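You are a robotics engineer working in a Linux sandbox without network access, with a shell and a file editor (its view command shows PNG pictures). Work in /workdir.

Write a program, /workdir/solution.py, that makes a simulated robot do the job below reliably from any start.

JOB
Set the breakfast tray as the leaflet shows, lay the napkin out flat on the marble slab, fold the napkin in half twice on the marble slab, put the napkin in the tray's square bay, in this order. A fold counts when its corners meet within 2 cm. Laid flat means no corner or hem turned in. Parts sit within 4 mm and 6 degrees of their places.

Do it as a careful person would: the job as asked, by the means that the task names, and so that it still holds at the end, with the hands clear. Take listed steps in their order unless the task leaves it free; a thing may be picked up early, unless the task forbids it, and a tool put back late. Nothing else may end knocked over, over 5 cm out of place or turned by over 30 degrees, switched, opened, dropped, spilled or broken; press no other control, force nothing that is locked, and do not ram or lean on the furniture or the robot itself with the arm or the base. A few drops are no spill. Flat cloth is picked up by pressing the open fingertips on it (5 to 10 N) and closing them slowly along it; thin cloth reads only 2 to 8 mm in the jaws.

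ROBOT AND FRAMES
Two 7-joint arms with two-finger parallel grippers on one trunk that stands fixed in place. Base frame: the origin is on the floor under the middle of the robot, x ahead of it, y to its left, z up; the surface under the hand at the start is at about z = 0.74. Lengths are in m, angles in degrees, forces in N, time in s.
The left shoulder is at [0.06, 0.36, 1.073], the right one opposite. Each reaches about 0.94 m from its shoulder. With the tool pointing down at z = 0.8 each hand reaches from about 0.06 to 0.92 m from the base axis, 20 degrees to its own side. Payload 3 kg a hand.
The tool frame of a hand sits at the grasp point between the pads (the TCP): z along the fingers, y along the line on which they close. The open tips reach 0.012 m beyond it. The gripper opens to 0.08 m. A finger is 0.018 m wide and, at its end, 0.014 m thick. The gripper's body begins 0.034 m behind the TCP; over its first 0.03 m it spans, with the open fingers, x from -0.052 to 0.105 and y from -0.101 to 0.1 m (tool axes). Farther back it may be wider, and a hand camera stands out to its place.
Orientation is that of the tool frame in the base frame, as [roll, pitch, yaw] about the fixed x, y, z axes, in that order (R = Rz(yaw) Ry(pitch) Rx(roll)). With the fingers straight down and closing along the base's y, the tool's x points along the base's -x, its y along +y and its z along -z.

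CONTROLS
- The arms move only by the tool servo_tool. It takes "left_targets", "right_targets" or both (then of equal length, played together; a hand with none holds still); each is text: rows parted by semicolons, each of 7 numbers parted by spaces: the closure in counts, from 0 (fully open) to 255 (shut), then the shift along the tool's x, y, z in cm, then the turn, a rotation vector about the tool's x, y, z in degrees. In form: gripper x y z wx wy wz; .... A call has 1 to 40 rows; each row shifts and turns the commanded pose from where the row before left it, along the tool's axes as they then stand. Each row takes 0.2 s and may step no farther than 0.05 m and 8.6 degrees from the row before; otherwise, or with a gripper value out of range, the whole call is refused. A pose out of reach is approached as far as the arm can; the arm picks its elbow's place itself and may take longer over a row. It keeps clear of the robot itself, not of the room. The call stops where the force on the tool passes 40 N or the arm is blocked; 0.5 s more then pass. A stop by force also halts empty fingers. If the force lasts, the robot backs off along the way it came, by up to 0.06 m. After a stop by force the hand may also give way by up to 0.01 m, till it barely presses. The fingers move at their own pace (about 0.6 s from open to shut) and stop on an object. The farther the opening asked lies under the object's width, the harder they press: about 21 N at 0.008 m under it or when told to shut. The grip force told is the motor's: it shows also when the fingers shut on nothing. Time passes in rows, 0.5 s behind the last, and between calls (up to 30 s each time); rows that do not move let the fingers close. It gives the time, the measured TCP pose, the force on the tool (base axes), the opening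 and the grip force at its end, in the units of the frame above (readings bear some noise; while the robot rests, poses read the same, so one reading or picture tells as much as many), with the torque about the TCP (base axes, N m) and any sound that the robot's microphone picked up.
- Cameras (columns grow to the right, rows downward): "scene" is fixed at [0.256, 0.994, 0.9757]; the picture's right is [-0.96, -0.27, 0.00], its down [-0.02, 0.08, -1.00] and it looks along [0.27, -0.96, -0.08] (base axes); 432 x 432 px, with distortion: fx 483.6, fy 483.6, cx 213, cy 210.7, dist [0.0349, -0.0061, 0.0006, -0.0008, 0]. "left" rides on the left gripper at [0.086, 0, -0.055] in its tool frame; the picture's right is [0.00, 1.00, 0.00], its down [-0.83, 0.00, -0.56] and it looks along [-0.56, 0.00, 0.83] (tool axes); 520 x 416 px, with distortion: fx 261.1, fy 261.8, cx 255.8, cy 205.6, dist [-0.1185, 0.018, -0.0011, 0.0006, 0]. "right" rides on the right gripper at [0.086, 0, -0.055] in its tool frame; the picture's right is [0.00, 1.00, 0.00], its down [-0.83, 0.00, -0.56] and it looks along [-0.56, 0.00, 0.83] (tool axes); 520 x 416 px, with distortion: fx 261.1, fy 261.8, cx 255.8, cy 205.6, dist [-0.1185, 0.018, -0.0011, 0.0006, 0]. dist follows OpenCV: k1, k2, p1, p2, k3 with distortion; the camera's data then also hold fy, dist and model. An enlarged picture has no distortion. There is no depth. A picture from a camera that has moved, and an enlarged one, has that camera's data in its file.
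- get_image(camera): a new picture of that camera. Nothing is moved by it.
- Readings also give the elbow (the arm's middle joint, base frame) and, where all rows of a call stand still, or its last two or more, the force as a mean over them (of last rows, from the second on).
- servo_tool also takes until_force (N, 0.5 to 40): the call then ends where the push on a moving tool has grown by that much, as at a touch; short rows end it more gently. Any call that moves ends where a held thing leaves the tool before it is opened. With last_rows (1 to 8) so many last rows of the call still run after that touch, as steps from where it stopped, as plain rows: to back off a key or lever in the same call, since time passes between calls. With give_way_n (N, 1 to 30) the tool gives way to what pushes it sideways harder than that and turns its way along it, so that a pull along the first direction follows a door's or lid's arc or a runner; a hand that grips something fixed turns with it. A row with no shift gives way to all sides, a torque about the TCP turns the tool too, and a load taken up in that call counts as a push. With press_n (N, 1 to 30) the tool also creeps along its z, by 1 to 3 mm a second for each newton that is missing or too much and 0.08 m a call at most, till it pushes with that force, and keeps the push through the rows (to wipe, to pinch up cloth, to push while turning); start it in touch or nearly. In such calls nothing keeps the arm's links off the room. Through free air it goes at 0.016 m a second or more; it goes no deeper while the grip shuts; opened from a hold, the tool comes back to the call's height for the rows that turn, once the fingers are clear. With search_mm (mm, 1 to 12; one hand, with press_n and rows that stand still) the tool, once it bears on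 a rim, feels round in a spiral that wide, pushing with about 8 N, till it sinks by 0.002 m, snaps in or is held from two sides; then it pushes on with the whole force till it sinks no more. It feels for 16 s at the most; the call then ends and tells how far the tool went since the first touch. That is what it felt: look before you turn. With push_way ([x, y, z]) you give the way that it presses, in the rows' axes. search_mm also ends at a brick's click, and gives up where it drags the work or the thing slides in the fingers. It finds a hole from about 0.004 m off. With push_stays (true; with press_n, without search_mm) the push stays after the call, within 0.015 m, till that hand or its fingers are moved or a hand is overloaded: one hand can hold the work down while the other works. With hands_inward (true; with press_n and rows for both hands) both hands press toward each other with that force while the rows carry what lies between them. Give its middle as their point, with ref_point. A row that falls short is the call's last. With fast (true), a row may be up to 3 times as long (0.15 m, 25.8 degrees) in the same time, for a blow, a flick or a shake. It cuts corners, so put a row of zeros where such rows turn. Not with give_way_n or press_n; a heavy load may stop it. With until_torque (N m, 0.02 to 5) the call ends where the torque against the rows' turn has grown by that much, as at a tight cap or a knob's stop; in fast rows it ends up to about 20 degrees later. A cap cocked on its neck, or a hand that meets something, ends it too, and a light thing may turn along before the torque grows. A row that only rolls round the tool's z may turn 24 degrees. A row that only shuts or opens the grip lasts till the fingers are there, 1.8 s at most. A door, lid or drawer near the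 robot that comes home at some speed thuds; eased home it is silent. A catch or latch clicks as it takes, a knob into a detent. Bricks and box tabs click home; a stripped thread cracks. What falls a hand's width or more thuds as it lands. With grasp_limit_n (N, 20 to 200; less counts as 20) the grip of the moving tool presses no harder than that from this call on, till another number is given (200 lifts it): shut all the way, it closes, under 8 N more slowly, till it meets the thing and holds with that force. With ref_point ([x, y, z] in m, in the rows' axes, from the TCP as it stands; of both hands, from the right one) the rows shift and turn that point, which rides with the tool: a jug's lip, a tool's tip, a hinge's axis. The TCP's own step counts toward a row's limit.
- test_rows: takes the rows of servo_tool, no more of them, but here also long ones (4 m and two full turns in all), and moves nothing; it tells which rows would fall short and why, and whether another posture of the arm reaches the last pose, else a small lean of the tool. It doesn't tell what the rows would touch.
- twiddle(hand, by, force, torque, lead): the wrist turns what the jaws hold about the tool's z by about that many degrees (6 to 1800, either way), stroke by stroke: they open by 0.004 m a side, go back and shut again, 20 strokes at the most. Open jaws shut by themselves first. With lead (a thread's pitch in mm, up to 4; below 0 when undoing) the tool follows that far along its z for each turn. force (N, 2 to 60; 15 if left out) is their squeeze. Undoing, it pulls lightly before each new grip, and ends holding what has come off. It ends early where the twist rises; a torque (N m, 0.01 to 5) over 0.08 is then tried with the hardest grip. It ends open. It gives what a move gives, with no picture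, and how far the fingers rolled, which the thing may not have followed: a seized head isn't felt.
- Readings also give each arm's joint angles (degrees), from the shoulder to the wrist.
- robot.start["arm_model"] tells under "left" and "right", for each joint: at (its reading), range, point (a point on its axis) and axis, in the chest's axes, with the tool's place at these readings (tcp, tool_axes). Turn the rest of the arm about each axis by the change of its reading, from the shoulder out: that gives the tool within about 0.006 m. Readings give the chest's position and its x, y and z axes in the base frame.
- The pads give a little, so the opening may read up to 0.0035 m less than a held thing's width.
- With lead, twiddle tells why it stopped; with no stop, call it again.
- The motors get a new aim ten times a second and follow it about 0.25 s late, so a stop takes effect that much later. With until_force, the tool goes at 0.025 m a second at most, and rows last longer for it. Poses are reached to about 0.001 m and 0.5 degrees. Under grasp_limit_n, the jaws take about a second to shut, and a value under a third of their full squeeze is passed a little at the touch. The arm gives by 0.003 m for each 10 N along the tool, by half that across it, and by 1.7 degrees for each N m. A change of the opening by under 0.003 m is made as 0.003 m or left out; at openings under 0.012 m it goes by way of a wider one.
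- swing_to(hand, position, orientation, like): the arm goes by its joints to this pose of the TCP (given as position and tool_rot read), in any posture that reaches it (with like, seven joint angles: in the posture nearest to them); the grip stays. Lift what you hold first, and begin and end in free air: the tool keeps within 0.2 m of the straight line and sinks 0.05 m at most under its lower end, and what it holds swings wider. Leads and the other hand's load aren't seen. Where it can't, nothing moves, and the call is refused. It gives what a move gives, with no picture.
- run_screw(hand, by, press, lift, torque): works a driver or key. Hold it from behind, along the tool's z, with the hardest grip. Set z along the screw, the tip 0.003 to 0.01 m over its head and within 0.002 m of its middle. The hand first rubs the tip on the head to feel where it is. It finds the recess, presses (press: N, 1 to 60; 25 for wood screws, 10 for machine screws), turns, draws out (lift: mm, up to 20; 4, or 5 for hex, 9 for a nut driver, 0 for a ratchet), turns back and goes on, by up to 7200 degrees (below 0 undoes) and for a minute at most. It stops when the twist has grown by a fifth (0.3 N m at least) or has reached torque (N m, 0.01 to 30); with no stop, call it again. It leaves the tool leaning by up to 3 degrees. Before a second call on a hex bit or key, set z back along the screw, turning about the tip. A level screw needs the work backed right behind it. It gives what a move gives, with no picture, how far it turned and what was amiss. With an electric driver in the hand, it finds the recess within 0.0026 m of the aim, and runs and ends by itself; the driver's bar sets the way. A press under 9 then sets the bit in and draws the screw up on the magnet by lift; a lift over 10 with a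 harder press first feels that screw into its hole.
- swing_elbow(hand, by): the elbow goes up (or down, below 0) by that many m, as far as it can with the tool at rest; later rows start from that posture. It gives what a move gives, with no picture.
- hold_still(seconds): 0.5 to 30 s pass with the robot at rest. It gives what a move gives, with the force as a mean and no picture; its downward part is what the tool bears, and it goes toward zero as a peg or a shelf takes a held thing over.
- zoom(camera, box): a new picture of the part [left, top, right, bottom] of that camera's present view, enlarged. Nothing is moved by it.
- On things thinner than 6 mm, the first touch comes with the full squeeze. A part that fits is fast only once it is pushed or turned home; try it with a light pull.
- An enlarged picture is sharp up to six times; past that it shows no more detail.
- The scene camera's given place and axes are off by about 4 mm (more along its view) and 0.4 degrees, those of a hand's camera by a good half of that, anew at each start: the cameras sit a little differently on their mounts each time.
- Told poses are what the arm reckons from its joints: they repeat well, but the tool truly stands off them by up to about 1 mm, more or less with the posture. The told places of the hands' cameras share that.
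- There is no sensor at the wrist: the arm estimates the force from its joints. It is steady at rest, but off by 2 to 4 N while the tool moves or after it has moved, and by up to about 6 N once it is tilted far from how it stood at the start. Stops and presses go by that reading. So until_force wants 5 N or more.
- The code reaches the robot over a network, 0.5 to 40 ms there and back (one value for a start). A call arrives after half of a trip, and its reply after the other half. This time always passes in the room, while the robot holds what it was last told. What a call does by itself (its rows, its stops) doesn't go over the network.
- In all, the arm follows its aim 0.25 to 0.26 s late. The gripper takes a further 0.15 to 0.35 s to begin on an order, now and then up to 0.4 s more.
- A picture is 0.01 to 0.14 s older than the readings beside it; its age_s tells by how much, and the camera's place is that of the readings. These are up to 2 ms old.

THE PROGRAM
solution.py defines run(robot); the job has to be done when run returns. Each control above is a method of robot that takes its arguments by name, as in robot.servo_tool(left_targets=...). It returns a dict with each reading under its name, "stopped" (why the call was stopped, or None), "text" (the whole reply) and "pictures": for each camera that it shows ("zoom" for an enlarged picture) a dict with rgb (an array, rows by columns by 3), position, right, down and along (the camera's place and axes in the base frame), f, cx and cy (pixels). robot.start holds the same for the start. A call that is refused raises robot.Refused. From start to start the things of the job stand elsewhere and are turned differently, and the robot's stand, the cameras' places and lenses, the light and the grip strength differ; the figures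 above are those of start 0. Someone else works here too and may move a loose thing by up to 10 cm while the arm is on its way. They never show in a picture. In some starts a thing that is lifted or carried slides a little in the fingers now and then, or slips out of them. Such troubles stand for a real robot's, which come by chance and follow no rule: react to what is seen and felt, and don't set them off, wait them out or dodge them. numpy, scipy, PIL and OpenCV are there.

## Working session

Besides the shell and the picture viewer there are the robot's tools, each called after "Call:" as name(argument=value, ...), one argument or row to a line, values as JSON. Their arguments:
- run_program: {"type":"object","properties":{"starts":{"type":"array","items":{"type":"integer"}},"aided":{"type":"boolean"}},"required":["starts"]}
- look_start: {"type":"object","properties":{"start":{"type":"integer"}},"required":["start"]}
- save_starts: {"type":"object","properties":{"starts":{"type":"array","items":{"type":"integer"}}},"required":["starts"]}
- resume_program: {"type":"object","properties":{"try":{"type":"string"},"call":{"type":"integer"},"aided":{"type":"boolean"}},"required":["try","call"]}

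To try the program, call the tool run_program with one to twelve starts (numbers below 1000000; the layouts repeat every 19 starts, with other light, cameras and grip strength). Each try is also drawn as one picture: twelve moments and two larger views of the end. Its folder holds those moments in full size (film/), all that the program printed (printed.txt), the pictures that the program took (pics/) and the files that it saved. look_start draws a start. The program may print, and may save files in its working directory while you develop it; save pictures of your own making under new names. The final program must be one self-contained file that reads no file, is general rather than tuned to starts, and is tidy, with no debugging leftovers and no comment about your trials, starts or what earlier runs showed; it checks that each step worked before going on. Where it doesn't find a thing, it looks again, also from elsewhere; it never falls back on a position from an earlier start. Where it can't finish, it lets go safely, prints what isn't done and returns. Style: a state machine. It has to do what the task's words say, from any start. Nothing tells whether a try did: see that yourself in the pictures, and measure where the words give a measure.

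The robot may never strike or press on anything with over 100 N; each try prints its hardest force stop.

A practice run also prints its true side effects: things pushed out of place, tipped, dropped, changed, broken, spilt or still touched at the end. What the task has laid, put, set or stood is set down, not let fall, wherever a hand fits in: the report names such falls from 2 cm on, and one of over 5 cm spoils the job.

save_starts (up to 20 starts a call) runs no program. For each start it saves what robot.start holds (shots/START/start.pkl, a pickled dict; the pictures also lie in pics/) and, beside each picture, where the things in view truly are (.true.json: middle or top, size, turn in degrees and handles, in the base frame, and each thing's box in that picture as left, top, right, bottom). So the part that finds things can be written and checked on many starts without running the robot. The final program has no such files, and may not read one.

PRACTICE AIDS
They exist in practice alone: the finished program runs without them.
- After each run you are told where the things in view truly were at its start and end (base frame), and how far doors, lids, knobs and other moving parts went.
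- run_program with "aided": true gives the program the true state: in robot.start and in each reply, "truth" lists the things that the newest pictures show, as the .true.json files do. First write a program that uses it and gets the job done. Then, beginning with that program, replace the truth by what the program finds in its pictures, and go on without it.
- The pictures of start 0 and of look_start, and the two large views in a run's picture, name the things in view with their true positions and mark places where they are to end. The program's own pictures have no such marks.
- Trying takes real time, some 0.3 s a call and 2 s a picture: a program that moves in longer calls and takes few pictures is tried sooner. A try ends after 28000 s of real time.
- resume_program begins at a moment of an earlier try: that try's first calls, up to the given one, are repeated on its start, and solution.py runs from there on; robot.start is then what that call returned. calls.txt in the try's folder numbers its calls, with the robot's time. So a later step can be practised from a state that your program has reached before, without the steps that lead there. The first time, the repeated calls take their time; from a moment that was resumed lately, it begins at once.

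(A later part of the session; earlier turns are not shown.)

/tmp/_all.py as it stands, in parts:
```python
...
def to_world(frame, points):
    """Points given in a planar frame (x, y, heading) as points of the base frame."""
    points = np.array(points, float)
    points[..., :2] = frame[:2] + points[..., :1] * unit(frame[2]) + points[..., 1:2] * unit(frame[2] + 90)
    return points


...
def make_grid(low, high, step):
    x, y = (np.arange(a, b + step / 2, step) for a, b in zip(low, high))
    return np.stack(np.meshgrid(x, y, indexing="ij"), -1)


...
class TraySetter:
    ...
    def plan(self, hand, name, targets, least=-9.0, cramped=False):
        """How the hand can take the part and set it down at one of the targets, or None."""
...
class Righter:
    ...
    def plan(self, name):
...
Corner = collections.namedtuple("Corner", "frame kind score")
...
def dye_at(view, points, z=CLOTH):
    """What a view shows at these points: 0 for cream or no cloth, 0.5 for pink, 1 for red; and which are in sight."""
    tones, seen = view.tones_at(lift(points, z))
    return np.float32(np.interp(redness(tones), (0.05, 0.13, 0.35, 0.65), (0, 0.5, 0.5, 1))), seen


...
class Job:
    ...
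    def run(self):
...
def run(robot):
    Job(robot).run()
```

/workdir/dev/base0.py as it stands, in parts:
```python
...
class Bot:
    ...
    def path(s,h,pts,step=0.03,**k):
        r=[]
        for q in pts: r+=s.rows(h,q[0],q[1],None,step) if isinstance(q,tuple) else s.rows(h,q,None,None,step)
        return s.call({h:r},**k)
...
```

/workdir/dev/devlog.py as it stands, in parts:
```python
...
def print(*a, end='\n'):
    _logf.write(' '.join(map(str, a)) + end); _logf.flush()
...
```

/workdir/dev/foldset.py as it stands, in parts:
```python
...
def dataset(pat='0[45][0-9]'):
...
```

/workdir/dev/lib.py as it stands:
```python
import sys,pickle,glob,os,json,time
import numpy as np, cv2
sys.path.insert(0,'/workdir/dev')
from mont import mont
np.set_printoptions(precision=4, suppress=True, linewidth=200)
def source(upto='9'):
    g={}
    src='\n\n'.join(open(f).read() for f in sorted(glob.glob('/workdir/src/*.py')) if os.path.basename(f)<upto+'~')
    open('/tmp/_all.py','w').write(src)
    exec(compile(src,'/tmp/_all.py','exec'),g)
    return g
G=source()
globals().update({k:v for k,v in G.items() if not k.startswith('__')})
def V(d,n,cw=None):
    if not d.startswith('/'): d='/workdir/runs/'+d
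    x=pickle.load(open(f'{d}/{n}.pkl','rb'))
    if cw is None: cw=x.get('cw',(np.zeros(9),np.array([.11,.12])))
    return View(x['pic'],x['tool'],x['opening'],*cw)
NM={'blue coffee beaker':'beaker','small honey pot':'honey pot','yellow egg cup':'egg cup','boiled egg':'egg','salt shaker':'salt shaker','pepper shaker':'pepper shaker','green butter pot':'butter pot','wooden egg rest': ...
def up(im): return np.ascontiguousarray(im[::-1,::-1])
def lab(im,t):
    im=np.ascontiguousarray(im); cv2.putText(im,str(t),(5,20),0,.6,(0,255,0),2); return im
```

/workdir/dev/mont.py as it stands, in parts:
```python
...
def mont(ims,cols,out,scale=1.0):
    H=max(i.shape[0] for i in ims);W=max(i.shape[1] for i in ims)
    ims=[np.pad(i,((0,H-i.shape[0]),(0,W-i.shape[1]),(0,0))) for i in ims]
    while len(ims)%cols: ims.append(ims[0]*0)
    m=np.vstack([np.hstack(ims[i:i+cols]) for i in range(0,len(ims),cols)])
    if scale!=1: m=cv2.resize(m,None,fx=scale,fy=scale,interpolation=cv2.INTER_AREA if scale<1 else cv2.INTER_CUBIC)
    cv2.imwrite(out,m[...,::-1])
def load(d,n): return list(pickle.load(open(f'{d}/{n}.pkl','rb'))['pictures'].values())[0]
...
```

View /workdir/view/a.png

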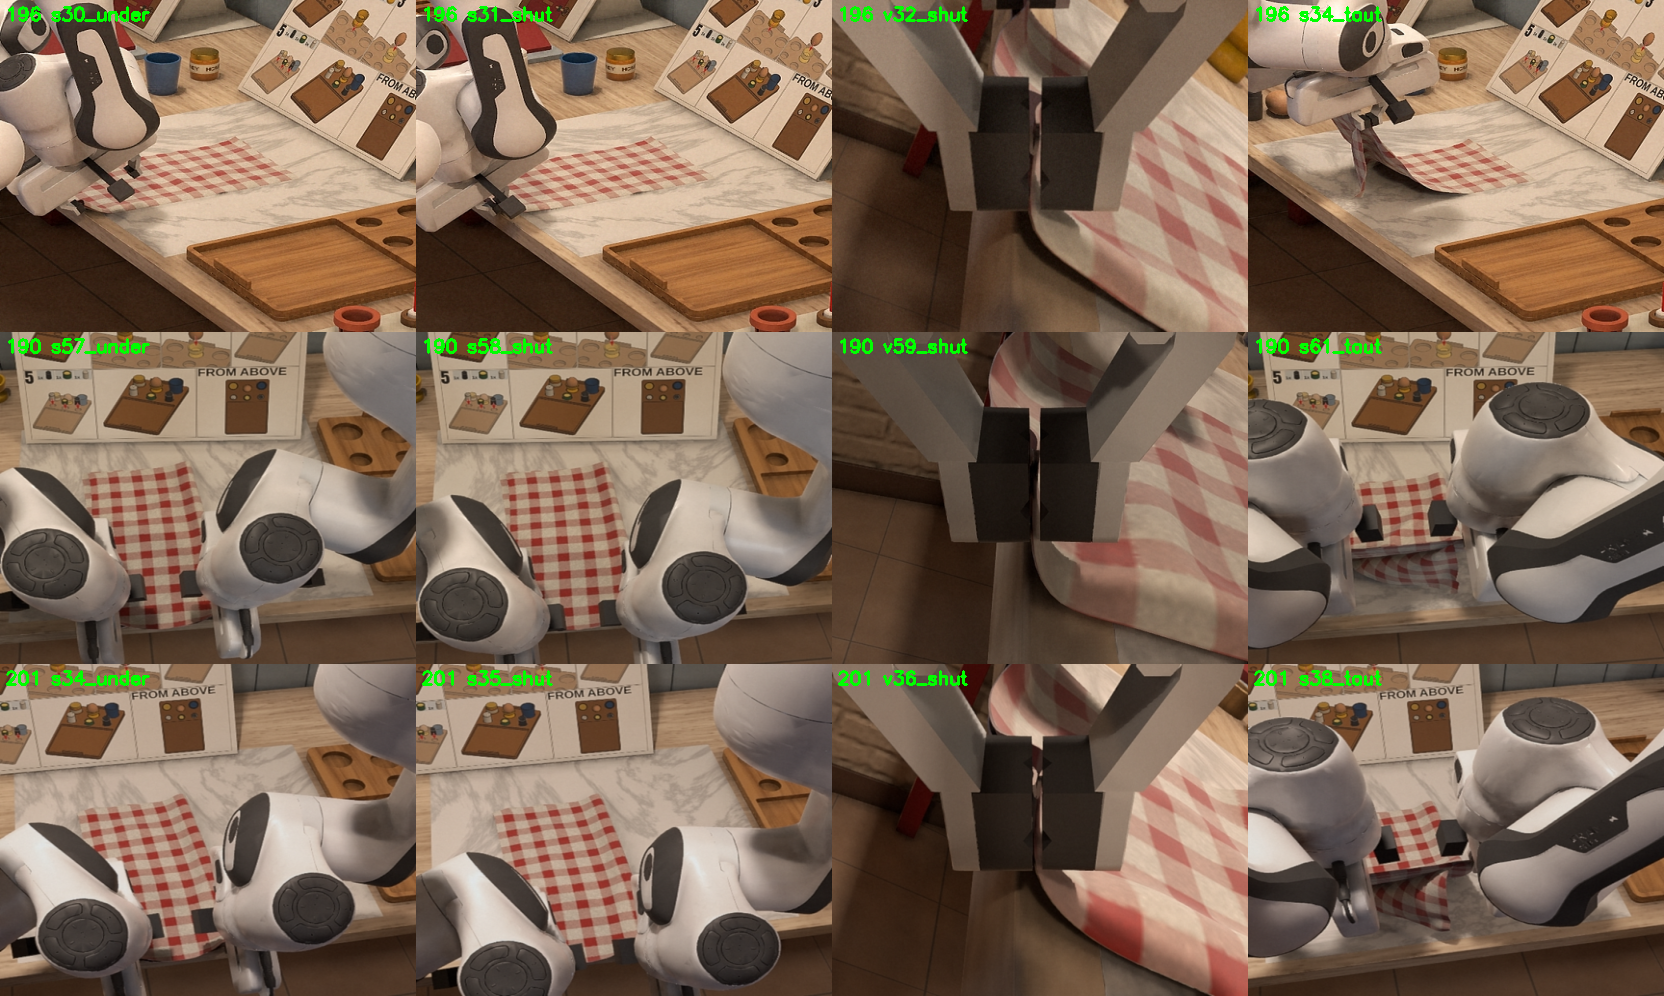

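```bash
cd /workdir && cat > dev/sc2.py <<'E'
import sys,glob,re,numpy as np
np.set_printoptions(precision=0,suppress=True)
def arr(l): return np.array(eval(re.search(r'\[\[.*\]\]',l)[0]))
for d in sorted(x for a in sys.argv[1:] for x in glob.glob('/workdir/runs/%s_*'%a)):
    try: L=open(d+'/log.txt').read().split('\n')
    except OSError: continue
    S=None
    for i,l in enumerate(L):
        if l.startswith('slab'): S=np.array([float(x) for x in re.findall(r'-?[\d.]+(?:e-?\d+)?',l)[:3]])
        if l.startswith('== FOLD '):
            prev=[x for x in L[:i] if x.startswith('NAP ')][-1]
            if not re.match(r'NAP \w+1 ',prev) or '[[' not in prev: continue
            blk=[]
            for x in L[i+1:]:
                if x.startswith('=='): break
                blk.append(x)
            T=arr(prev); near=np.argsort(T[:,0])[:2]
            e=[x for x in L[:i] if x.startswith('  end [')][-1]
            ev=[float(x) for x in re.findall(r'-?[\d.]+(?:e-?\d+)?',e)]
            und=[x for x in blk if x.startswith('NAP under')]
            if not und: continue
            U=arr(und[0]); near=near[np.argsort(-U[near,2])]
            edge=S[0]-.225 if S is not None else 0
            yl=S[1]+ev[1]
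            it=[x for x in blk if x.startswith('  intool left')]
            j=[x for x in blk if x.startswith('  joints')][0].split()[1]
            res=[x for x in blk if x.startswith('PAIRS')]
            f=lambda P:' '.join('(%3.0f %3.0f %3.0f)'%((edge-P[k,0])*1000,(P[k,1]-yl)*1000,(P[k,2]-.74)*1000) for k in near)
            print(d[-12:].replace('start',''),j,'end %2.0f'%((-.225-ev[0])*1000),f(T),'| und',f(U),'|',it[0][14:].replace('  ',' '),'|',res[0].split()[7] if res else '')
E
python3 dev/sc2.py 050 051 052 053 054 056
```

```text
053_191 [13.5, end 19 ( 13  -5   1) (  9   5   4) | und (  6  -7  22) (  4   1  22) | 0.0026 [ 2.6 -0.2 -6.4] [11.4 -0.3 -8.7] | 9/7
053_192 [15.5, end 20 ( 10  -5  10) ( 10 -25   3) | und (  4 -10  23) ( 10 -25   5) | 0.0018 [ 3.3 0.7 -5.4] [-11. -17.  8.1] | 192/192
053_193 [21.0, end 21 ( 19  -1   6) ( 15   9   4) | und (  8  -4  27) (  3   5  26) | 0.0023 [ 7.3 0.5 -5.4] [-3. -0.1 -7.9] | 24/24
053_194 [34.0, end 19 (  8  -0  10) (  4  -7   5) | und ( -3  -5  29) ( -4 -11  18) | 0.0031 [ 6.  2.3 -7.5] [-0.1 0.6 1.6] | 12/12
053_195 [35.1, end 18 ( 16  -2   6) ( 15  -3   3) | und (  5  -9  27) (  8  -6  19) | 0.0036 [ 6.2 -0.3 -4.3] [ 5.7 -1.5 -0.2] | 12/11
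053_196 [38.1, end 18 (  9  -1   6) (  8  -4   4) | und ( -3  -5  26) ( -3  -6  21) | 0.003 [ 6.6 0.4 -5.8] [ 6.2 -0.5 -0.5] | 9/9
053_197 [17.4, end 19 ( 10  -2   5) ( 12  -7   3) | und (  3  -6  24) (  5 -10  21) | 0.0031 [ 8.6 0.1 -5.1] [ 5. -0.6 -1.7] | 8/7
053_198 [38.9, end 18 ( 14  -7   3) ( -2  -2   9) | und (  6 -12  25) (-10  -6  17) | 0.0019 [ 0.6 -0.4 -8.6] [13.1 -0.  6.4] | 20/20
053_200 [45.6, end 19 ( 15  -3  -2) ( -1 -20   2) | und (  8  -6  25) ( -5 -20  11) | 0.0022 [ 9.3 -0. -10.8] [-3.4 -0.6 12.5] | 27/27
053_201 [11.6, end 19 ( 17 -25   4) (  3  -2  10) | und (  7 -28  23) ( -7  -5  21) | 0.0022 [-14.6 -0.7 -4.2] [13.2 -0.7 3. ] | 29/28
053_205 [31.0, end 19 ( 12   0  11) ( -2 -10   4) | und (  6  -5  26) ( -3 -12   5) | 0.002 [ 4.4 0.6 -8.5] [-4.8 -9. 18.3] | 200/200
054_190 -20 end 20 ( 15  -4   5) (  7   1   9) | und (  4  -4  22) ( -4   1  21) | 0.0022 [17.8 -0.2 1.3] [24.3 0.5 5.1] | 17/15
054_191 -30 end 20 (  7   2   6) (  5  -3  -3) | und ( -2  -2  26) (  2  -6  17) | 0.0022 [16.9 0.3 -1.9] [14.4 -0.  2.9] | 11/9
054_192 -30 end 20 ( 11  -5  10) ( 10  -4   9) | und ( -2  -8  29) ( -3  -4  25) | 0.0023 [14.5 1.5 -2.4] [19.9 -0.3 0.6] | 7/7
054_193 -30 end 17 ( 10   8   7) ( 12   5   7) | und (  5   6  21) (  3   4  18) | 0.0016 [14.4 -0.3 1.3] [13.2 -0.4 9.5] | 13/13
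054_194 -30 end 18 ( 13  -2  11) (  7  -2  -1) | und ( -6  -7  35) ( -1  -5  22) | 0.0022 [11.4 1.7 -8.5] [14.4 1.2 0.2] | 13/13
054_199 -25 end 19 (  8  -0   6) (  6   4   7) | und ( -4  -4  28) ( -7  -0  25) | 0.0021 [15.4 0.8 -2.7] [20.7 0.5 -0.1] | 9/9
054_200 -30 end 20 ( 11  -5   6) ( 10 -11   0) | und ( -2 -11  30) (  2 -14  23) | 0.0025 [12.6 0.1 -5. ] [10. -0.3 -0.2] | 15/14
054_202 -30 end 18 ( 10  -3   9) (  8 -29   9) | und ( -2  -7  25) ( -0 -33  21) | 0.0018 [16.8 0.5 2.2] [-9.9 -0.1 6.3] | 28/28
054_205 -30 end 20 ( 15  -6   6) (  7   5   9) | und (  1 -11  28) ( -4   1  26) | 0.0024 [ 8.2 -0.4 -2.4] [21.5 -0.6 -0.7] | 12/12
054_207 -30 end 16 (  4  -4  11) ( 13  -7   0) | und ( -8  -8  26) (  5 -10  24) | 0.0023 [11.6 -0.1 -0.6] [17.9 0.4 2.4] | 16/16
054_208 -30 end 17 ( 14   2   9) ( 15   2   4) | und ( -1  -1  31) (  3  -2  28) | 0.0022 [12.8 0.2 -4.5] [14.5 0.9 -7.8] | 13/10
056_190 -20 end 17 ( 16  -2   3) (  7  -4  -3) | und (  5  -4  24) (  5  -4   5) | 0.0016 [17.4 0.1 0.4] [19.5 -7.3 17.8] | 195/194
056_194 -30 end 18 (  7  -2  11) (  4  -6  -1) | und ( -9  -9  33) ( -3  -9  22) | 0.0022 [12.2 0.9 -4.3] [10.8 0.9 1.7] | 23/22
056_195 -30 end 16 ( 17  -8  14) ( 18  -4   9) | und (  1 -10  28) (  6  -7  26) | 0.0024 [ 8.9 -0.4 -3. ] [13. -0.8 -2.6] | 12/9
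056_196 -30 end 16 (  6   1   7) ( -1   5   7) | und (  3  -0  17) ( -5   3  12) | 0.0016 [20.  0.3 2.1] [24.6 2.1 10.8] | 201/201
056_197 -30 end 19 (  9  -2   6) ( 11  -8   2) | und (  2  -4  24) (  3  -9  21) | 0.0024 [17.1 0.5 -1.1] [13.4 -0.3 2.4] | 11/11
056_198 -30 end 18 (  8  -0   7) (  1  -0   5) | und (  1  -2  23) ( -4  -1  17) | 0.0022 [17.7 -0.4 -2.6] [20.5 -0.9 6.1] | 11/11
056_201 -30 end 16 (  9   3   8) ( -2   4   0) | und (  1   0  25) ( -2   2   2) | 0.0015 [29.3 -4.1 21.1] [23.8 0.3 -2.4] | 194/194
056_202 -30 end 19 ( 16  -4   4) (  9  -1   9) | und (  5  -7  25) ( -2  -4  25) | 0.0023 [14.8 -0.5 -1.4] [19.  0.3 0.9] | 9/9
056_204 -30 end 20 ( 16  -3   3) ( 13  -4   2) | und (  5  -7  29) (  3  -6  24) | 0.0022 [14.6 0.3 -6.9] [17.4 -0.5 0.4] | 10/10
056_206 -30 end 18 (  7  -1   7) (  7  -8   0) | und ( -1  -4  24) (  2  -9  17) | 0.0023 [15.1 -0.1 -0.9] [11.6 -0.5 3.9] | 10/7
056_208 -30 end 20 ( 10  -0   9) ( 14  -1   3) | und ( -5  -4  30) (  1  -5  28) | 0.0022 [10.8 0.3 -4.2] [11.9 1.2 -3.8] | 8/6
```

```bash
cd /workdir && cat dev/clib.py | head -60; cat dev/foldset.py dev/t_fc.py dev/t_fv.py; for s in 190 194 195 196 197 198 201 202 204 206 208; do echo "== $s"; grep -E "^PAIRS (FOLD|STOW|CENTRE|MIDDLE1)|tips|meet|  bay" runs/056_start$s/log.txt | cut -c1-100; done
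```

```text
import sys; sys.path.insert(0,'/workdir/dev')
from lib import *
def P(f,white=(.11,.12)):
    pic=json.load(open(f+'.json')); pic['rgb']=cv2.imread(f+'.png')[...,::-1]
    return View(pic,pose((0,0),3,0),.08,np.zeros(9),np.array(white))
def plan(v,c,half=.27,res=.0012,corners=(),pts=(),z=.742,txt=''):
    g=make_grid(np.array(c[:2])-half,np.array(c[:2])+half,res)[::-1,::-1]
    im=np.ascontiguousarray(v.sample(v.rgb,v.project(lift(g,z))))
    px=lambda p:(int(round((g[0,0,1]-p[1])/res)),int(round((g[0,0,0]-p[0])/res)))
    for k in corners:
        a,b,d=to_world(k.frame,[[.05,0],[0,0],[0,.05]])
        col=(0,255,0) if k.score>.7 else (0,128,255)
        cv2.line(im,px(a),px(b),col,1);cv2.line(im,px(b),px(d),col,1); cv2.putText(im,'%d%d %.2f'%(*k.kind,k.score),px(b),0,.45,col,1)
    for p in pts: cv2.circle(im,px(p),3,(255,255,0),1)
    return lab(im,txt)
import sys; sys.path.insert(0,'/workdir/dev')
from clib import *
import re, ast
def dataset(pat='0[45][0-9]'):
    out=[]
    for d in sorted(glob.glob(f'/workdir/runs/{pat}_start*')):
        if not os.path.exists(d+'/log.txt') or d.split('/')[-1][:3]<'049': continue
        L=open(d+'/log.txt').read().split('\n'); T=None; S=None
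        for i,l in enumerate(L):
            if l.startswith('slab'): S=np.array([float(x) for x in re.search(r'\[(.*?)\]',l).group(1).split()])
            m=re.match(r'NAP (\w+) (\[\[.*\]\])',l)
            if m: tag=m.group(1); T=np.array(ast.literal_eval(m.group(2)))
            m=re.match(r'  (v\d+) *$',l)
            if m and T is not None and os.path.exists(f'{d}/{m.group(1)}_survey.pkl') and L[i+1].startswith('  sheet (') and tag[-1] in '12':
                sh=[float(x) for x in re.findall(r'-?\d+\.\d*(?:e-?\d+)?',L[i+1].replace('float64',''))]
                out.append(dict(d=d,v=m.group(1)+'_survey',tag=tag,T=T,S=S,sheet=sh))
    return out
if __name__=='__main__':
    for r in dataset():
        if r['tag'][:4] in('FOLD','STOW'):
            T=r['T']; p=sorted((norm(T[i]-T[j])*1000,norm((T[i]-T[j])[:2])*1000) for i in range(4) for j in range(i))
            print(r['d'][-12:],r['v'],r['tag'],['%.0f/%.0f'%x for x in (p[:2] if r['tag'][-1]=='1' else p[-1:])],np.round(np.array(r['sheet'][3:5])*1000),r['sheet'][5])
import sys; sys.path.insert(0,'/workdir/dev')
from foldset import *
def kinds(r):
    L=open(r['d']+'/log.txt').read().split('\n'); k=None
    for l in L:
        if l.startswith('  flat'): k=[(int(a),int(b)) for a,b in re.findall(r'(\d)(\d) -?\d\.\d\d \[',l)]
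        if l.strip()==r['v'][:-7]: return k
def print_fit(v,g,kind,z):
    pts=make_grid((.004,.004),(.075,.075),.003).reshape(-1,2)
    f,s=fit_patch(v,pts,gingham(pts,kind),np.ones(len(pts)),np.append(to_world(g.frame,(.014,.014)),g.frame[2]),.015,8,z)
    return f,s
if __name__=='__main__':
  for r in dataset():
    if r['tag'] in ('FOLD1','FOLD2','STOW2') and r['tag']==sys.argv[1]:
        v=V(r['d'],r['v']); S=r['S']; sh=r['sheet']; T=r['T']; k=kinds(r)
        if r['tag']=='FOLD1': sheet=Sheet(np.append(to_world(S,sh[:2]),sh[2]+90),np.array(sh[3:5][::-1])); todo=[('left',k[0]),('right',k[1])]
        elif r['tag']=='FOLD2': sheet=Sheet(np.append(to_world(S,sh[:2]),sh[2]),np.array(sh[3:5])); todo=[('left',(k[0][0],1-k[0][1])[::-1])]
        else: sheet=Sheet(np.append(to_world(S,sh[:2]),sh[2]+90),np.array(sh[3:5][::-1])); todo=[('left',(k[0][0],1-k[0][1])[::-1])]
        out=[]
        for h,kd in todo:
            g=sheet_corner(sheet,True,h)
            c=fit_corner(v,g._replace(kind=kd[::-1]),.014,8)
            o=fit_corner(v,g,.012,6)
            f,s=print_fit(v,o,kd[::-1],.746)
            near=T[np.argsort(norm(T[:,:2]-g.frame[:2]))[:2 if r['tag']=='FOLD1' else 4]]
            D=near[:,None]-near
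            out.append('%s gap %3.0f/%3.0f score %.2f out %.2f print %.2f off %-11s'%(h[0],norm(D).max()*1000,norm(D[...,:2]).max()*1000,c.score,o.score,s,np.round(to_frame(o.frame,f[:2])*1000)))
        print(r['d'][-12:],' | '.join(out),np.round(sheet.size*1000))
import sys; sys.path.insert(0,'/workdir/dev')
from foldset import *
want=sys.argv[2:]; ims=[]
for r in dataset():
    if r['tag']==sys.argv[1] and any(r['d'].endswith(w.replace(':','_start')) for w in want):
        v=V(r['d'],r['v']); c=to_world(r['S'],r['sheet'][:2])
        ims.append(plan(v,c,.19 if r['tag'][-1]=='1' else .12,.0006 if r['tag'][-1]=='1' else .0005,pts=r['T'][:,:2],z=.745,txt=r['d'][-12:])[(130 if r['tag'][-1]=='1' else 0):(520 if r['tag'][-1]=='1' else 999)])
        lab(ims[-1],r['d'][-12:])
mont(ims,3 if sys.argv[1][-1]=='1' else 4,'/workdir/view/a.png')
== 190
PAIRS FOLD1 11/10 11/9 310/310 312/312 319/319 321/321 z [8. 7. 4. 1.]
  tips [np.float32(0.95), np.float32(0.87)]
  meet 10 [163. 332.]
PAIRS FOLD2 6/6 7/7 12/12 189/189 194/193 195/194 z [ 2.  3.  2. 12.]
  meet 18 [166. 168.]
== 194
PAIRS FOLD1 12/11 12/4 311/311 312/312 320/320 322/322 z [14.  9. 13.  3.]
  tips [np.float32(0.94), np.float32(0.91)]
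  meet 6 [165. 331.]
PAIRS FOLD2 8/8 12/9 15/15 17/16 22/22 23/22 z [1. 4. 7. 9.]
  meet 19 [164. 178.]
PAIRS FOLD1 16/15 21/21 301/301 312/312 316/316 327/327 z [ 9. 12.  9.  5.]
  tips [np.float32(0.88), np.float32(0.73)]
  meet 9 [166. 336.]
== 195
PAIRS FOLD1 5/4 6/4 314/314 316/316 316/316 318/318 z [15.  6.  3. 10.]
  tips [np.float32(0.96), np.float32(0.95)]
  meet 5 [165. 332.]
PAIRS MIDDLE1 6/4 7/6 304/303 304/304 305/305 305/305 z [15.  6.  2. 11.]
  tips [np.float32(0.96), np.float32(0.94)]
  meet 6 [167. 329.]
PAIRS FOLD2 5/4 6/6 6/1 9/5 10/10 12/9 z [3. 2. 1. 9.]
  meet 7 [166. 167.]
PAIRS STOW2 2/2 6/6 6/2 7/4 8/8 10/7 z [ 9.  9.  8. 15.]
  bay [-0.0026  0.0032] [0.0858 0.0887 0.0896]
  bay [-0.0026  0.0032] [0.0858 0.0887 0.0896]
  meet 8 [168. 170.]
== 196
PAIRS FOLD1 4/3 10/9 311/311 311/311 320/320 320/320 z [ 9. 13. 10.  8.]
  tips [np.float32(0.94), np.float32(0.95)]
  meet 5 [165. 332.]
PAIRS FOLD2 4/4 5/4 8/8 200/199 200/200 201/201 z [ 9.  8.  8. 23.]
  meet 21 [164. 169.]
PAIRS FOLD1 9/5 10/10 310/310 314/314 315/315 319/319 z [1. 8. 3. 6.]
  tips [np.float32(0.96), np.float32(0.94)]
  meet 4 [161. 338.]
== 197
PAIRS FOLD1 3/2 8/7 319/319 320/320 321/321 322/322 z [8. 3. 1. 4.]
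  tips [np.float32(0.94), np.float32(0.97)]
  meet 6 [163. 330.]
PAIRS FOLD2 2/2 3/3 5/4 7/7 10/9 11/11 z [3. 2. 1. 5.]
  meet 8 [160. 166.]
PAIRS STOW2 2/1 2/2 4/3 9/9 11/10 11/11 z [10.  9.  8. 12.]
  bay [ 0.0035 -0.0026] [0.0844 0.0868 0.0889]
  bay [ 0.0035 -0.0026] [0.0844 0.0868 0.0889]
  meet 12 [167. 167.]
  bay [ 0.0035 -0.0022] [0.0844 0.0867 0.0889]
  bay [ 0.0035 -0.0022] [0.0844 0.0867 0.0889]
  meet 10 [168. 167.]
  bay [ 0.0035 -0.0022] [0.0844 0.0867 0.0889]
  bay [ 0.0035 -0.0022] [0.0844 0.0867 0.0889]
  meet 11 [168. 167.]
  bay [ 0.0027 -0.0028] [0.0844 0.0867 0.0889]
  bay [ 0.0027 -0.0028] [0.0844 0.0867 0.0889]
  meet 11 [167. 167.]
== 198
PAIRS FOLD1 2/2 9/8 313/313 315/315 321/321 323/323 z [12.  7.  7.  9.]
  tips [np.float32(0.93), np.float32(0.95)]
  meet 7 [163. 332.]
PAIRS FOLD2 1/0 3/3 3/3 8/8 11/11 11/11 z [7. 6. 6. 6.]
  meet 14 [163. 165.]
PAIRS STOW2 2/1 4/3 4/4 14/14 18/17 18/18 z [14. 12. 12. 11.]
  bay [-0.0033 -0.0009] [0.0849 0.0876 0.0893]
  bay [-0.0033 -0.0009] [0.0849 0.0876 0.0893]
  meet 20 [171. 166.]
  bay [-0.0032 -0.0013] [0.0849 0.0877 0.0893]
  bay [-0.0032 -0.0013] [0.0849 0.0877 0.0893]
  meet 20 [171. 166.]
  bay [-0.0032 -0.0008] [0.0849 0.0876 0.0893]
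  bay [-0.0032 -0.0008] [0.0849 0.0876 0.0893]
  meet 20 [171. 166.]
  bay [-0.0036 -0.0015] [0.0849 0.0877 0.0893]
  bay [-0.0036 -0.0015] [0.0849 0.0877 0.0893]
  meet 20 [171. 166.]
== 201
PAIRS FOLD1 16/11 18/18 306/306 312/312 317/317 323/323 z [ 1. 12.  9.  9.]
  tips [np.float32(0.93), np.float32(0.93)]
  meet 5 [164. 335.]
PAIRS FOLD2 9/9 13/13 19/19 187/186 194/194 194/194 z [10.  4.  1.  3.]
  meet 19 [166. 167.]
PAIRS FOLD1 8/8 9/7 311/311 316/316 318/318 323/323 z [1. 5. 8. 7.]
  tips [np.float32(0.76), np.float32(0.92)]
  meet 5 [165. 332.]
== 202
PAIRS FOLD1 9/9 14/14 308/308 316/316 318/318 326/326 z [ 8. 10.  7. 11.]
  tips [np.float32(0.93), np.float32(0.78)]
  meet 7 [164. 330.]
PAIRS FOLD2 3/3 5/2 5/2 7/7 7/7 9/9 z [8. 4. 6. 4.]
  meet 5 [162. 170.]
PAIRS STOW2 3/1 4/3 6/6 7/6 8/8 9/9 z [12.  9. 11.  9.]
  bay [0.0045 0.0049] [0.0871 0.0886 0.0901]
  bay [0.0045 0.0049] [0.0871 0.0886 0.0901]
  meet 5 [168. 171.]
  bay [0.0045 0.0041] [0.087  0.0886 0.0901]
  bay [0.0045 0.0041] [0.087  0.0886 0.0901]
  meet 4 [167. 171.]
== 204
PAIRS FOLD1 5/4 7/7 317/317 318/318 320/320 321/321 z [9. 5. 3. 7.]
  tips [np.float32(0.95), np.float32(0.96)]
  meet 4 [164. 329.]
PAIRS FOLD2 2/1 5/5 7/6 7/7 7/7 10/10 z [3. 2. 2. 4.]
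  meet 10 [164. 169.]
PAIRS STOW2 1/1 6/6 7/7 10/10 10/10 13/13 z [10.  9.  9. 11.]
  bay [ 0.004  -0.0028] [0.087  0.0892 0.0907]
  bay [ 0.004  -0.0028] [0.087  0.0892 0.0907]
  meet 15 [168. 168.]
  bay [ 0.0039 -0.0028] [0.087  0.0892 0.0907]
  bay [ 0.0039 -0.0028] [0.087  0.0892 0.0907]
  meet 14 [168. 168.]
  bay [ 0.004  -0.0028] [0.087  0.0892 0.0907]
  bay [ 0.004  -0.0028] [0.087  0.0892 0.0907]
  meet 15 [168. 168.]
  bay [ 0.004  -0.0028] [0.087  0.0892 0.0907]
  bay [ 0.004  -0.0028] [0.087  0.0892 0.0907]
  meet 14 [168. 168.]
== 206
PAIRS FOLD1 6/6 11/7 320/320 321/321 321/321 322/322 z [10.  2.  1.  2.]
  tips [np.float32(0.95), np.float32(0.95)]
  meet 6 [163. 330.]
PAIRS FOLD2 2/1 5/5 6/5 9/8 9/7 10/7 z [4. 2. 1. 8.]
  meet 6 [164. 166.]
PAIRS STOW2 2/1 5/5 6/6 8/6 9/6 10/7 z [10.  8.  8. 15.]
  bay [ 0.0121 -0.0117] [0.1058 0.1074 0.1075]
PAIRS CENTRE2 6/6 8/6 13/12 16/16 19/18 22/22 z [ 8.  8.  8. 14.]
  bay [ 0.0031 -0.007 ] [0.1059 0.1075 0.1077]
PAIRS CENTRE2 5/5 7/4 16/14 17/17 20/19 22/22 z [ 8.  8.  7. 14.]
  bay [ 0.002  -0.0047] [0.1058 0.1074 0.1076]
PAIRS CENTRE2 5/5 8/5 16/15 19/19 21/19 23/23 z [ 8.  8.  7. 14.]
  bay [ 0.0024 -0.004 ] [0.1058 0.1074 0.1076]
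  bay [ 0.0024 -0.004 ] [0.1058 0.1074 0.1076]
== 208
PAIRS FOLD1 6/4 19/17 311/311 314/314 315/315 318/317 z [ 6. 11. 18. 10.]
  tips [np.float32(0.94), np.float32(0.86)]
  meet 4 [163. 330.]
PAIRS FOLD2 1/1 3/3 5/3 6/3 8/6 8/6 z [11.  5.  6. 10.]
  meet 3 [162. 168.]
PAIRS STOW2 2/1 2/1 3/2 4/2 4/2 6/3 z [16. 11. 13. 15.]
  bay [0.0076 0.0035] [0.0879 0.0908 0.0923]
  bay [0.0076 0.0035] [0.0879 0.0908 0.0923]
  meet 5 [166. 171.]
  bay [0.0076 0.0041] [0.0879 0.0908 0.0923]
  bay [0.0076 0.0041] [0.0879 0.0908 0.0923]
  meet 5 [166. 170.]
  bay [0.0076 0.0035] [0.0879 0.0908 0.0923]
  bay [0.0076 0.0035] [0.0879 0.0908 0.0923]
  meet 5 [166. 171.]
```

```bash
cd /workdir && cat > /tmp/a.py <<'E'
import sys; sys.path.insert(0,'/workdir/dev')
from foldset import *
ims=[]
for r in dataset('056'):
    if (r['tag']=='FOLD2' and r['d'][-3:] in '190 196 201 194') or (r['d'][-3:]=='206' and r['tag'] in('STOW2',)) or (r['d'][-3:]=='198' and r['tag']=='STOW2'):
        if any(x==(r['d'],r['tag']) for x in [i[0] for i in ims]): continue
        v=V(r['d'],r['v']); c=to_world(r['S'],r['sheet'][:2])
        ims.append(((r['d'],r['tag']),plan(v,c,.125,.0005,pts=r['T'][:,:2],z=.745,txt=r['d'][-12:])))
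        if r['d'][-3:]=='206':
            g=make_grid(np.array(c[:2])-.125,np.array(c[:2])+.125,.0005)[::-1,::-1]
            s,_=dye_at(v,g); ims.append((0,np.uint8(np.repeat(s[...,None],3,2)*255)))
mont([i[1] for i in ims],4,'/workdir/view/a.png')
E
python3 /tmp/a.py
```

```text
(no output)
```

View /workdir/view/a.png

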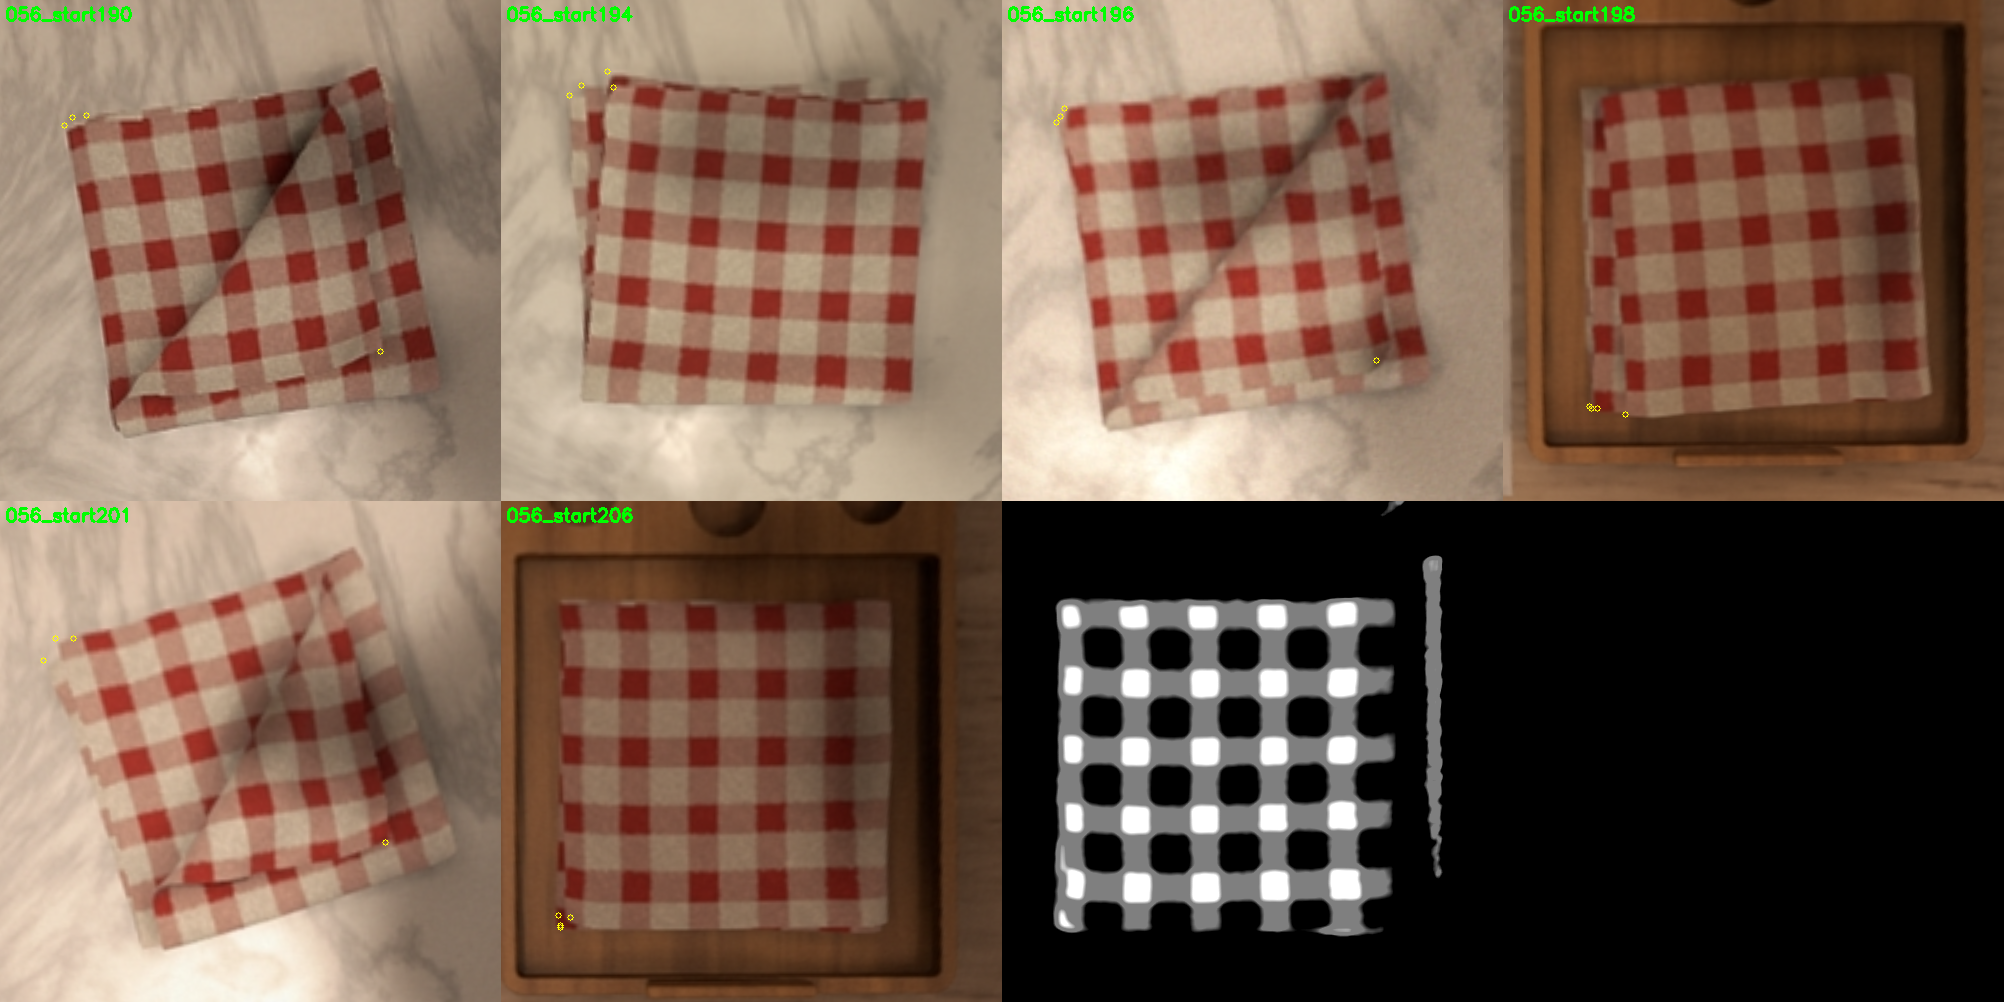

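```bash
cd /workdir && grep -E "^==.*(SPREAD|SMOOTH|HANG)|  sheet|  flat|  pair|  half|Trouble|  take|NOROOM" runs/056_start203/log.txt | sed -E 's/array|np.float(64|32)|Corner|frame=//g; s/ +/ /g' | cut -c1-170
```

```text
 sheet (([-0.0798, -0.0478, -5.1944]), ([0.2081, 0.2502]), (0.697))
== SPREAD 112.4
 pair 2.01
 take right (([ 0.4758, -0.2379, 68.1906]), kind=None, score=(0.8155235388125222))
 take left (([ 0.3841, 0.001 , 255. ]), kind=(0, 1), score=(0.97973365))
 half 0.12565015917220318 [-1.4 -4.1 1.4] [ 0.3 2.9 -0.1]
 sheet (([-0.0067, 0.0292, -2.088 ]), ([0.3255, 0.2924]), (0.884))
== SPREAD 172.4
 pair 2.13
 take right (([ 0.3788, -0.1709, -0.1996]), kind=None, score=(0.8669093788592381))
 take left (([ 0.3836, 0.1205, 267.0132]), kind=(0, 0), score=(0.9676335))
 half 0.12714999999999999 [-2. -2.9 0.8] [-0.2 1.4 -0.3]
 sheet (([-0.0119, 0.0021, -4.8252]), ([0.3284, 0.3154]), (0.912))
== SMOOTH 232.9
 sheet (([-0.0139, -0.0025, -5.3558]), ([0.326 , 0.3214]), (0.918))
 flat 01 0.93 [ 0.3862 0.1112 -96.6565] 11 0.91 [ 0.3536 -0.2093 -4.1997] 00 0.97 [ 0.7061 0.0795 -186.3675] 00 0.52 [ 0.6817 -0.2251 95.9168]
== SMOOTH 292.8
 sheet (([-0.0122, 0.011 , -6.0542]), ([0.3264, 0.2997]), (0.917))
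== SPREAD 310.5
 pair 1.7
 take right (([ 0.3883, -0.1773, 7.7044]), kind=None, score=(0.49731244549564246))
 take left (([ 0.384 , 0.1002, 267.0132]), kind=(0, 1), score=(0.9263927))
 half 0.12615142686470096 [ 0.2 -1.9 2.6] [ 0.9 1. -0.3]
 sheet (([-0.0097, -0.0015, -0.7207]), ([0.3257, 0.3007]), (0.94))
== SPREAD 374.5
 pair 2.23
 take left (([ 0.3737, 0.0877, 270.5781]), kind=(0, 0), score=(0.9677628))
 take right (([ 0.3785, -0.2022, 1.9269]), kind=(0, 1), score=(0.96793455))
 half 0.12695079755558844 [-0.5 -4.1 0.5] [-2.2 2.8 0.8]
 sheet (([-0.0118, 0.0193, -3.6215]), ([0.3284, 0.3041]), (0.947))
== SMOOTH 444.3
 sheet (([-0.0175, 0.0169, -3.9576]), ([0.3271, 0.3014]), (0.946))
== SPREAD 504.1
 pair 1.99
 take right (([ 0.3507, -0.1573, -22.4578]), kind=None, score=(0.7673333019255065))
 take left (([ 0.3758, 0.1146, 265.7758]), kind=(0, 1), score=(0.948364))
 half 0.12615048553216116 [ 0.3 -4. 1.8] [ 0.7 1.8 -1.8]
 sheet (([-0.0185, 0.0247, -4.9073]), ([0.3263, 0.301 ]), (0.92))
== SPREAD 563.3
 pair 2.07
 take right (([ 0.3654, -0.1755, 1.2539]), kind=None, score=(0.811707052843313))
 take left (([ 0.3757, 0.1245, 266.6429]), kind=(0, 0), score=(0.95530975))
 half 0.13985072398811527 [-1.2 -3.6 0.5] [-1.1 3.1 -1.3]
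 sheet (([-0.0022, 0.0095, -1.0878]), ([0.3248, 0.3031]), (0.97))
== SPREAD 626.5
 pair 1.97
 take right (([ 0.3834, -0.195 , 1.3215]), kind=None, score=(0.7294607168233515))
 take left (([ 0.3843, 0.1028, 267.9767]), kind=(0, 1), score=(0.94682586))
 half 0.13310046017952004 [-0.2 -4.6 1.7] [-0.7 4.2 -0.7]
 sheet (([-0.0103, 0.0021, -1.8882]), ([0.3249, 0.3143]), (0.906))
== SMOOTH 686.9
 sheet (([-0.0095, -0.0022, -1.2922]), ([0.3227, 0.3208]), (0.898))
 flat 00 0.93 [ 0.3743 0.0942 -87.8237] 00 0.64 [ 0.3813 -0.2085 4.6332] 10 0.96 [ 0.6986 0.0919 -181.2922] 11 0.56 [ 0.6866 -0.2321 83.5051]
== SMOOTH 732.5
 sheet (([-0.0096, -0.0021, -1.7098]), ([0.3242, 0.3221]), (0.904))
 flat 00 0.93 [ 0.3745 0.0937 -87.2297] 01 0.72 [ 0.3786 -0.2002 5.9498] 10 0.96 [ 0.6993 0.0915 -181.7098] 11 0.69 [ 0.6879 -0.2335 83.3765]
== SPREAD 763.0
 pair 2.08
 take right (([ 0.3726, -0.1977, -2.9263]), kind=None, score=(0.8596793149661134))
 take left (([ 0.3748, 0.0942, 272.0233]), kind=(0, 0), score=(0.92947125))
 half 0.12795430825103155 [-1.4 -0.5 0.8] [-1.4 0.4 -2. ]
 sheet (([-0.0133, 0.0048, -2.7263]), ([0.3281, 0.325 ]), (0.95))
== SMOOTH 824.2
 sheet (([-0.0143, 0.0037, -3.5138]), ([0.3274, 0.3291]), (0.955))
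 flat 01 0.97 [ 0.379 0.1151 -94.6699] 11 0.96 [ 0.362 -0.2097 -1.3459] 00 0.96 [ 0.7017 0.0951 -183.9473] 10 0.92 [ 0.6799 -0.2284 83.8849]
 sheet (([-0.0705, 0.0433, -0.3626]), ([0.305 , 0.3288]), (0.966))
```

```bash
cd /workdir && cat > dev/surv.py <<'E'
import sys; sys.path.insert(0,'/workdir/dev')
from clib import *
import re
# surv.py cols run[:from-to] ...: plans of the surveys, with the pair that was chosen and the state that followed
ims=[]
for a in sys.argv[2:]:
    d,_,rg=a.partition(':'); d='/workdir/runs/'+d; lo,hi=map(int,(rg or '0-999').split('-'))
    L=open(d+'/log.txt').read().split('\n')
    S=[np.array([float(x) for x in re.search(r'\[(.*?)\]',l).group(1).split()]) for l in L if l.startswith('slab')][0]
    for i,l in enumerate(L):
        m=re.match(r'  (v(\d+)) *$',l)
        if m and lo<=int(m[2])<=hi and os.path.exists(f'{d}/{m[1]}_survey.pkl'):
            nxt=next((x.split()[1] for x in L[i:] if x.startswith('==')),'')
            if nxt in 'FOLD STOW': continue
            n=int(m[2])+1; cs=[]
            if os.path.exists(f'{d}/v{n:02d}_pair.pkl'): cs=[Corner(c[0],c[1] or (9,9),c[2]) for c in pickle.load(open(f'{d}/c{n:02d}.pkl','rb'))]
            ims.append(plan(V(d,m[1]+'_survey'),S[:2]+[-.03,.02],.24,.0012,cs,txt=f'{d[-3:]} {m[1]} {nxt}'))
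mont(ims,int(sys.argv[1]),'/workdir/view/a.png')
E
python3 dev/surv.py 5 056_start203
```

```text
(no output)
```

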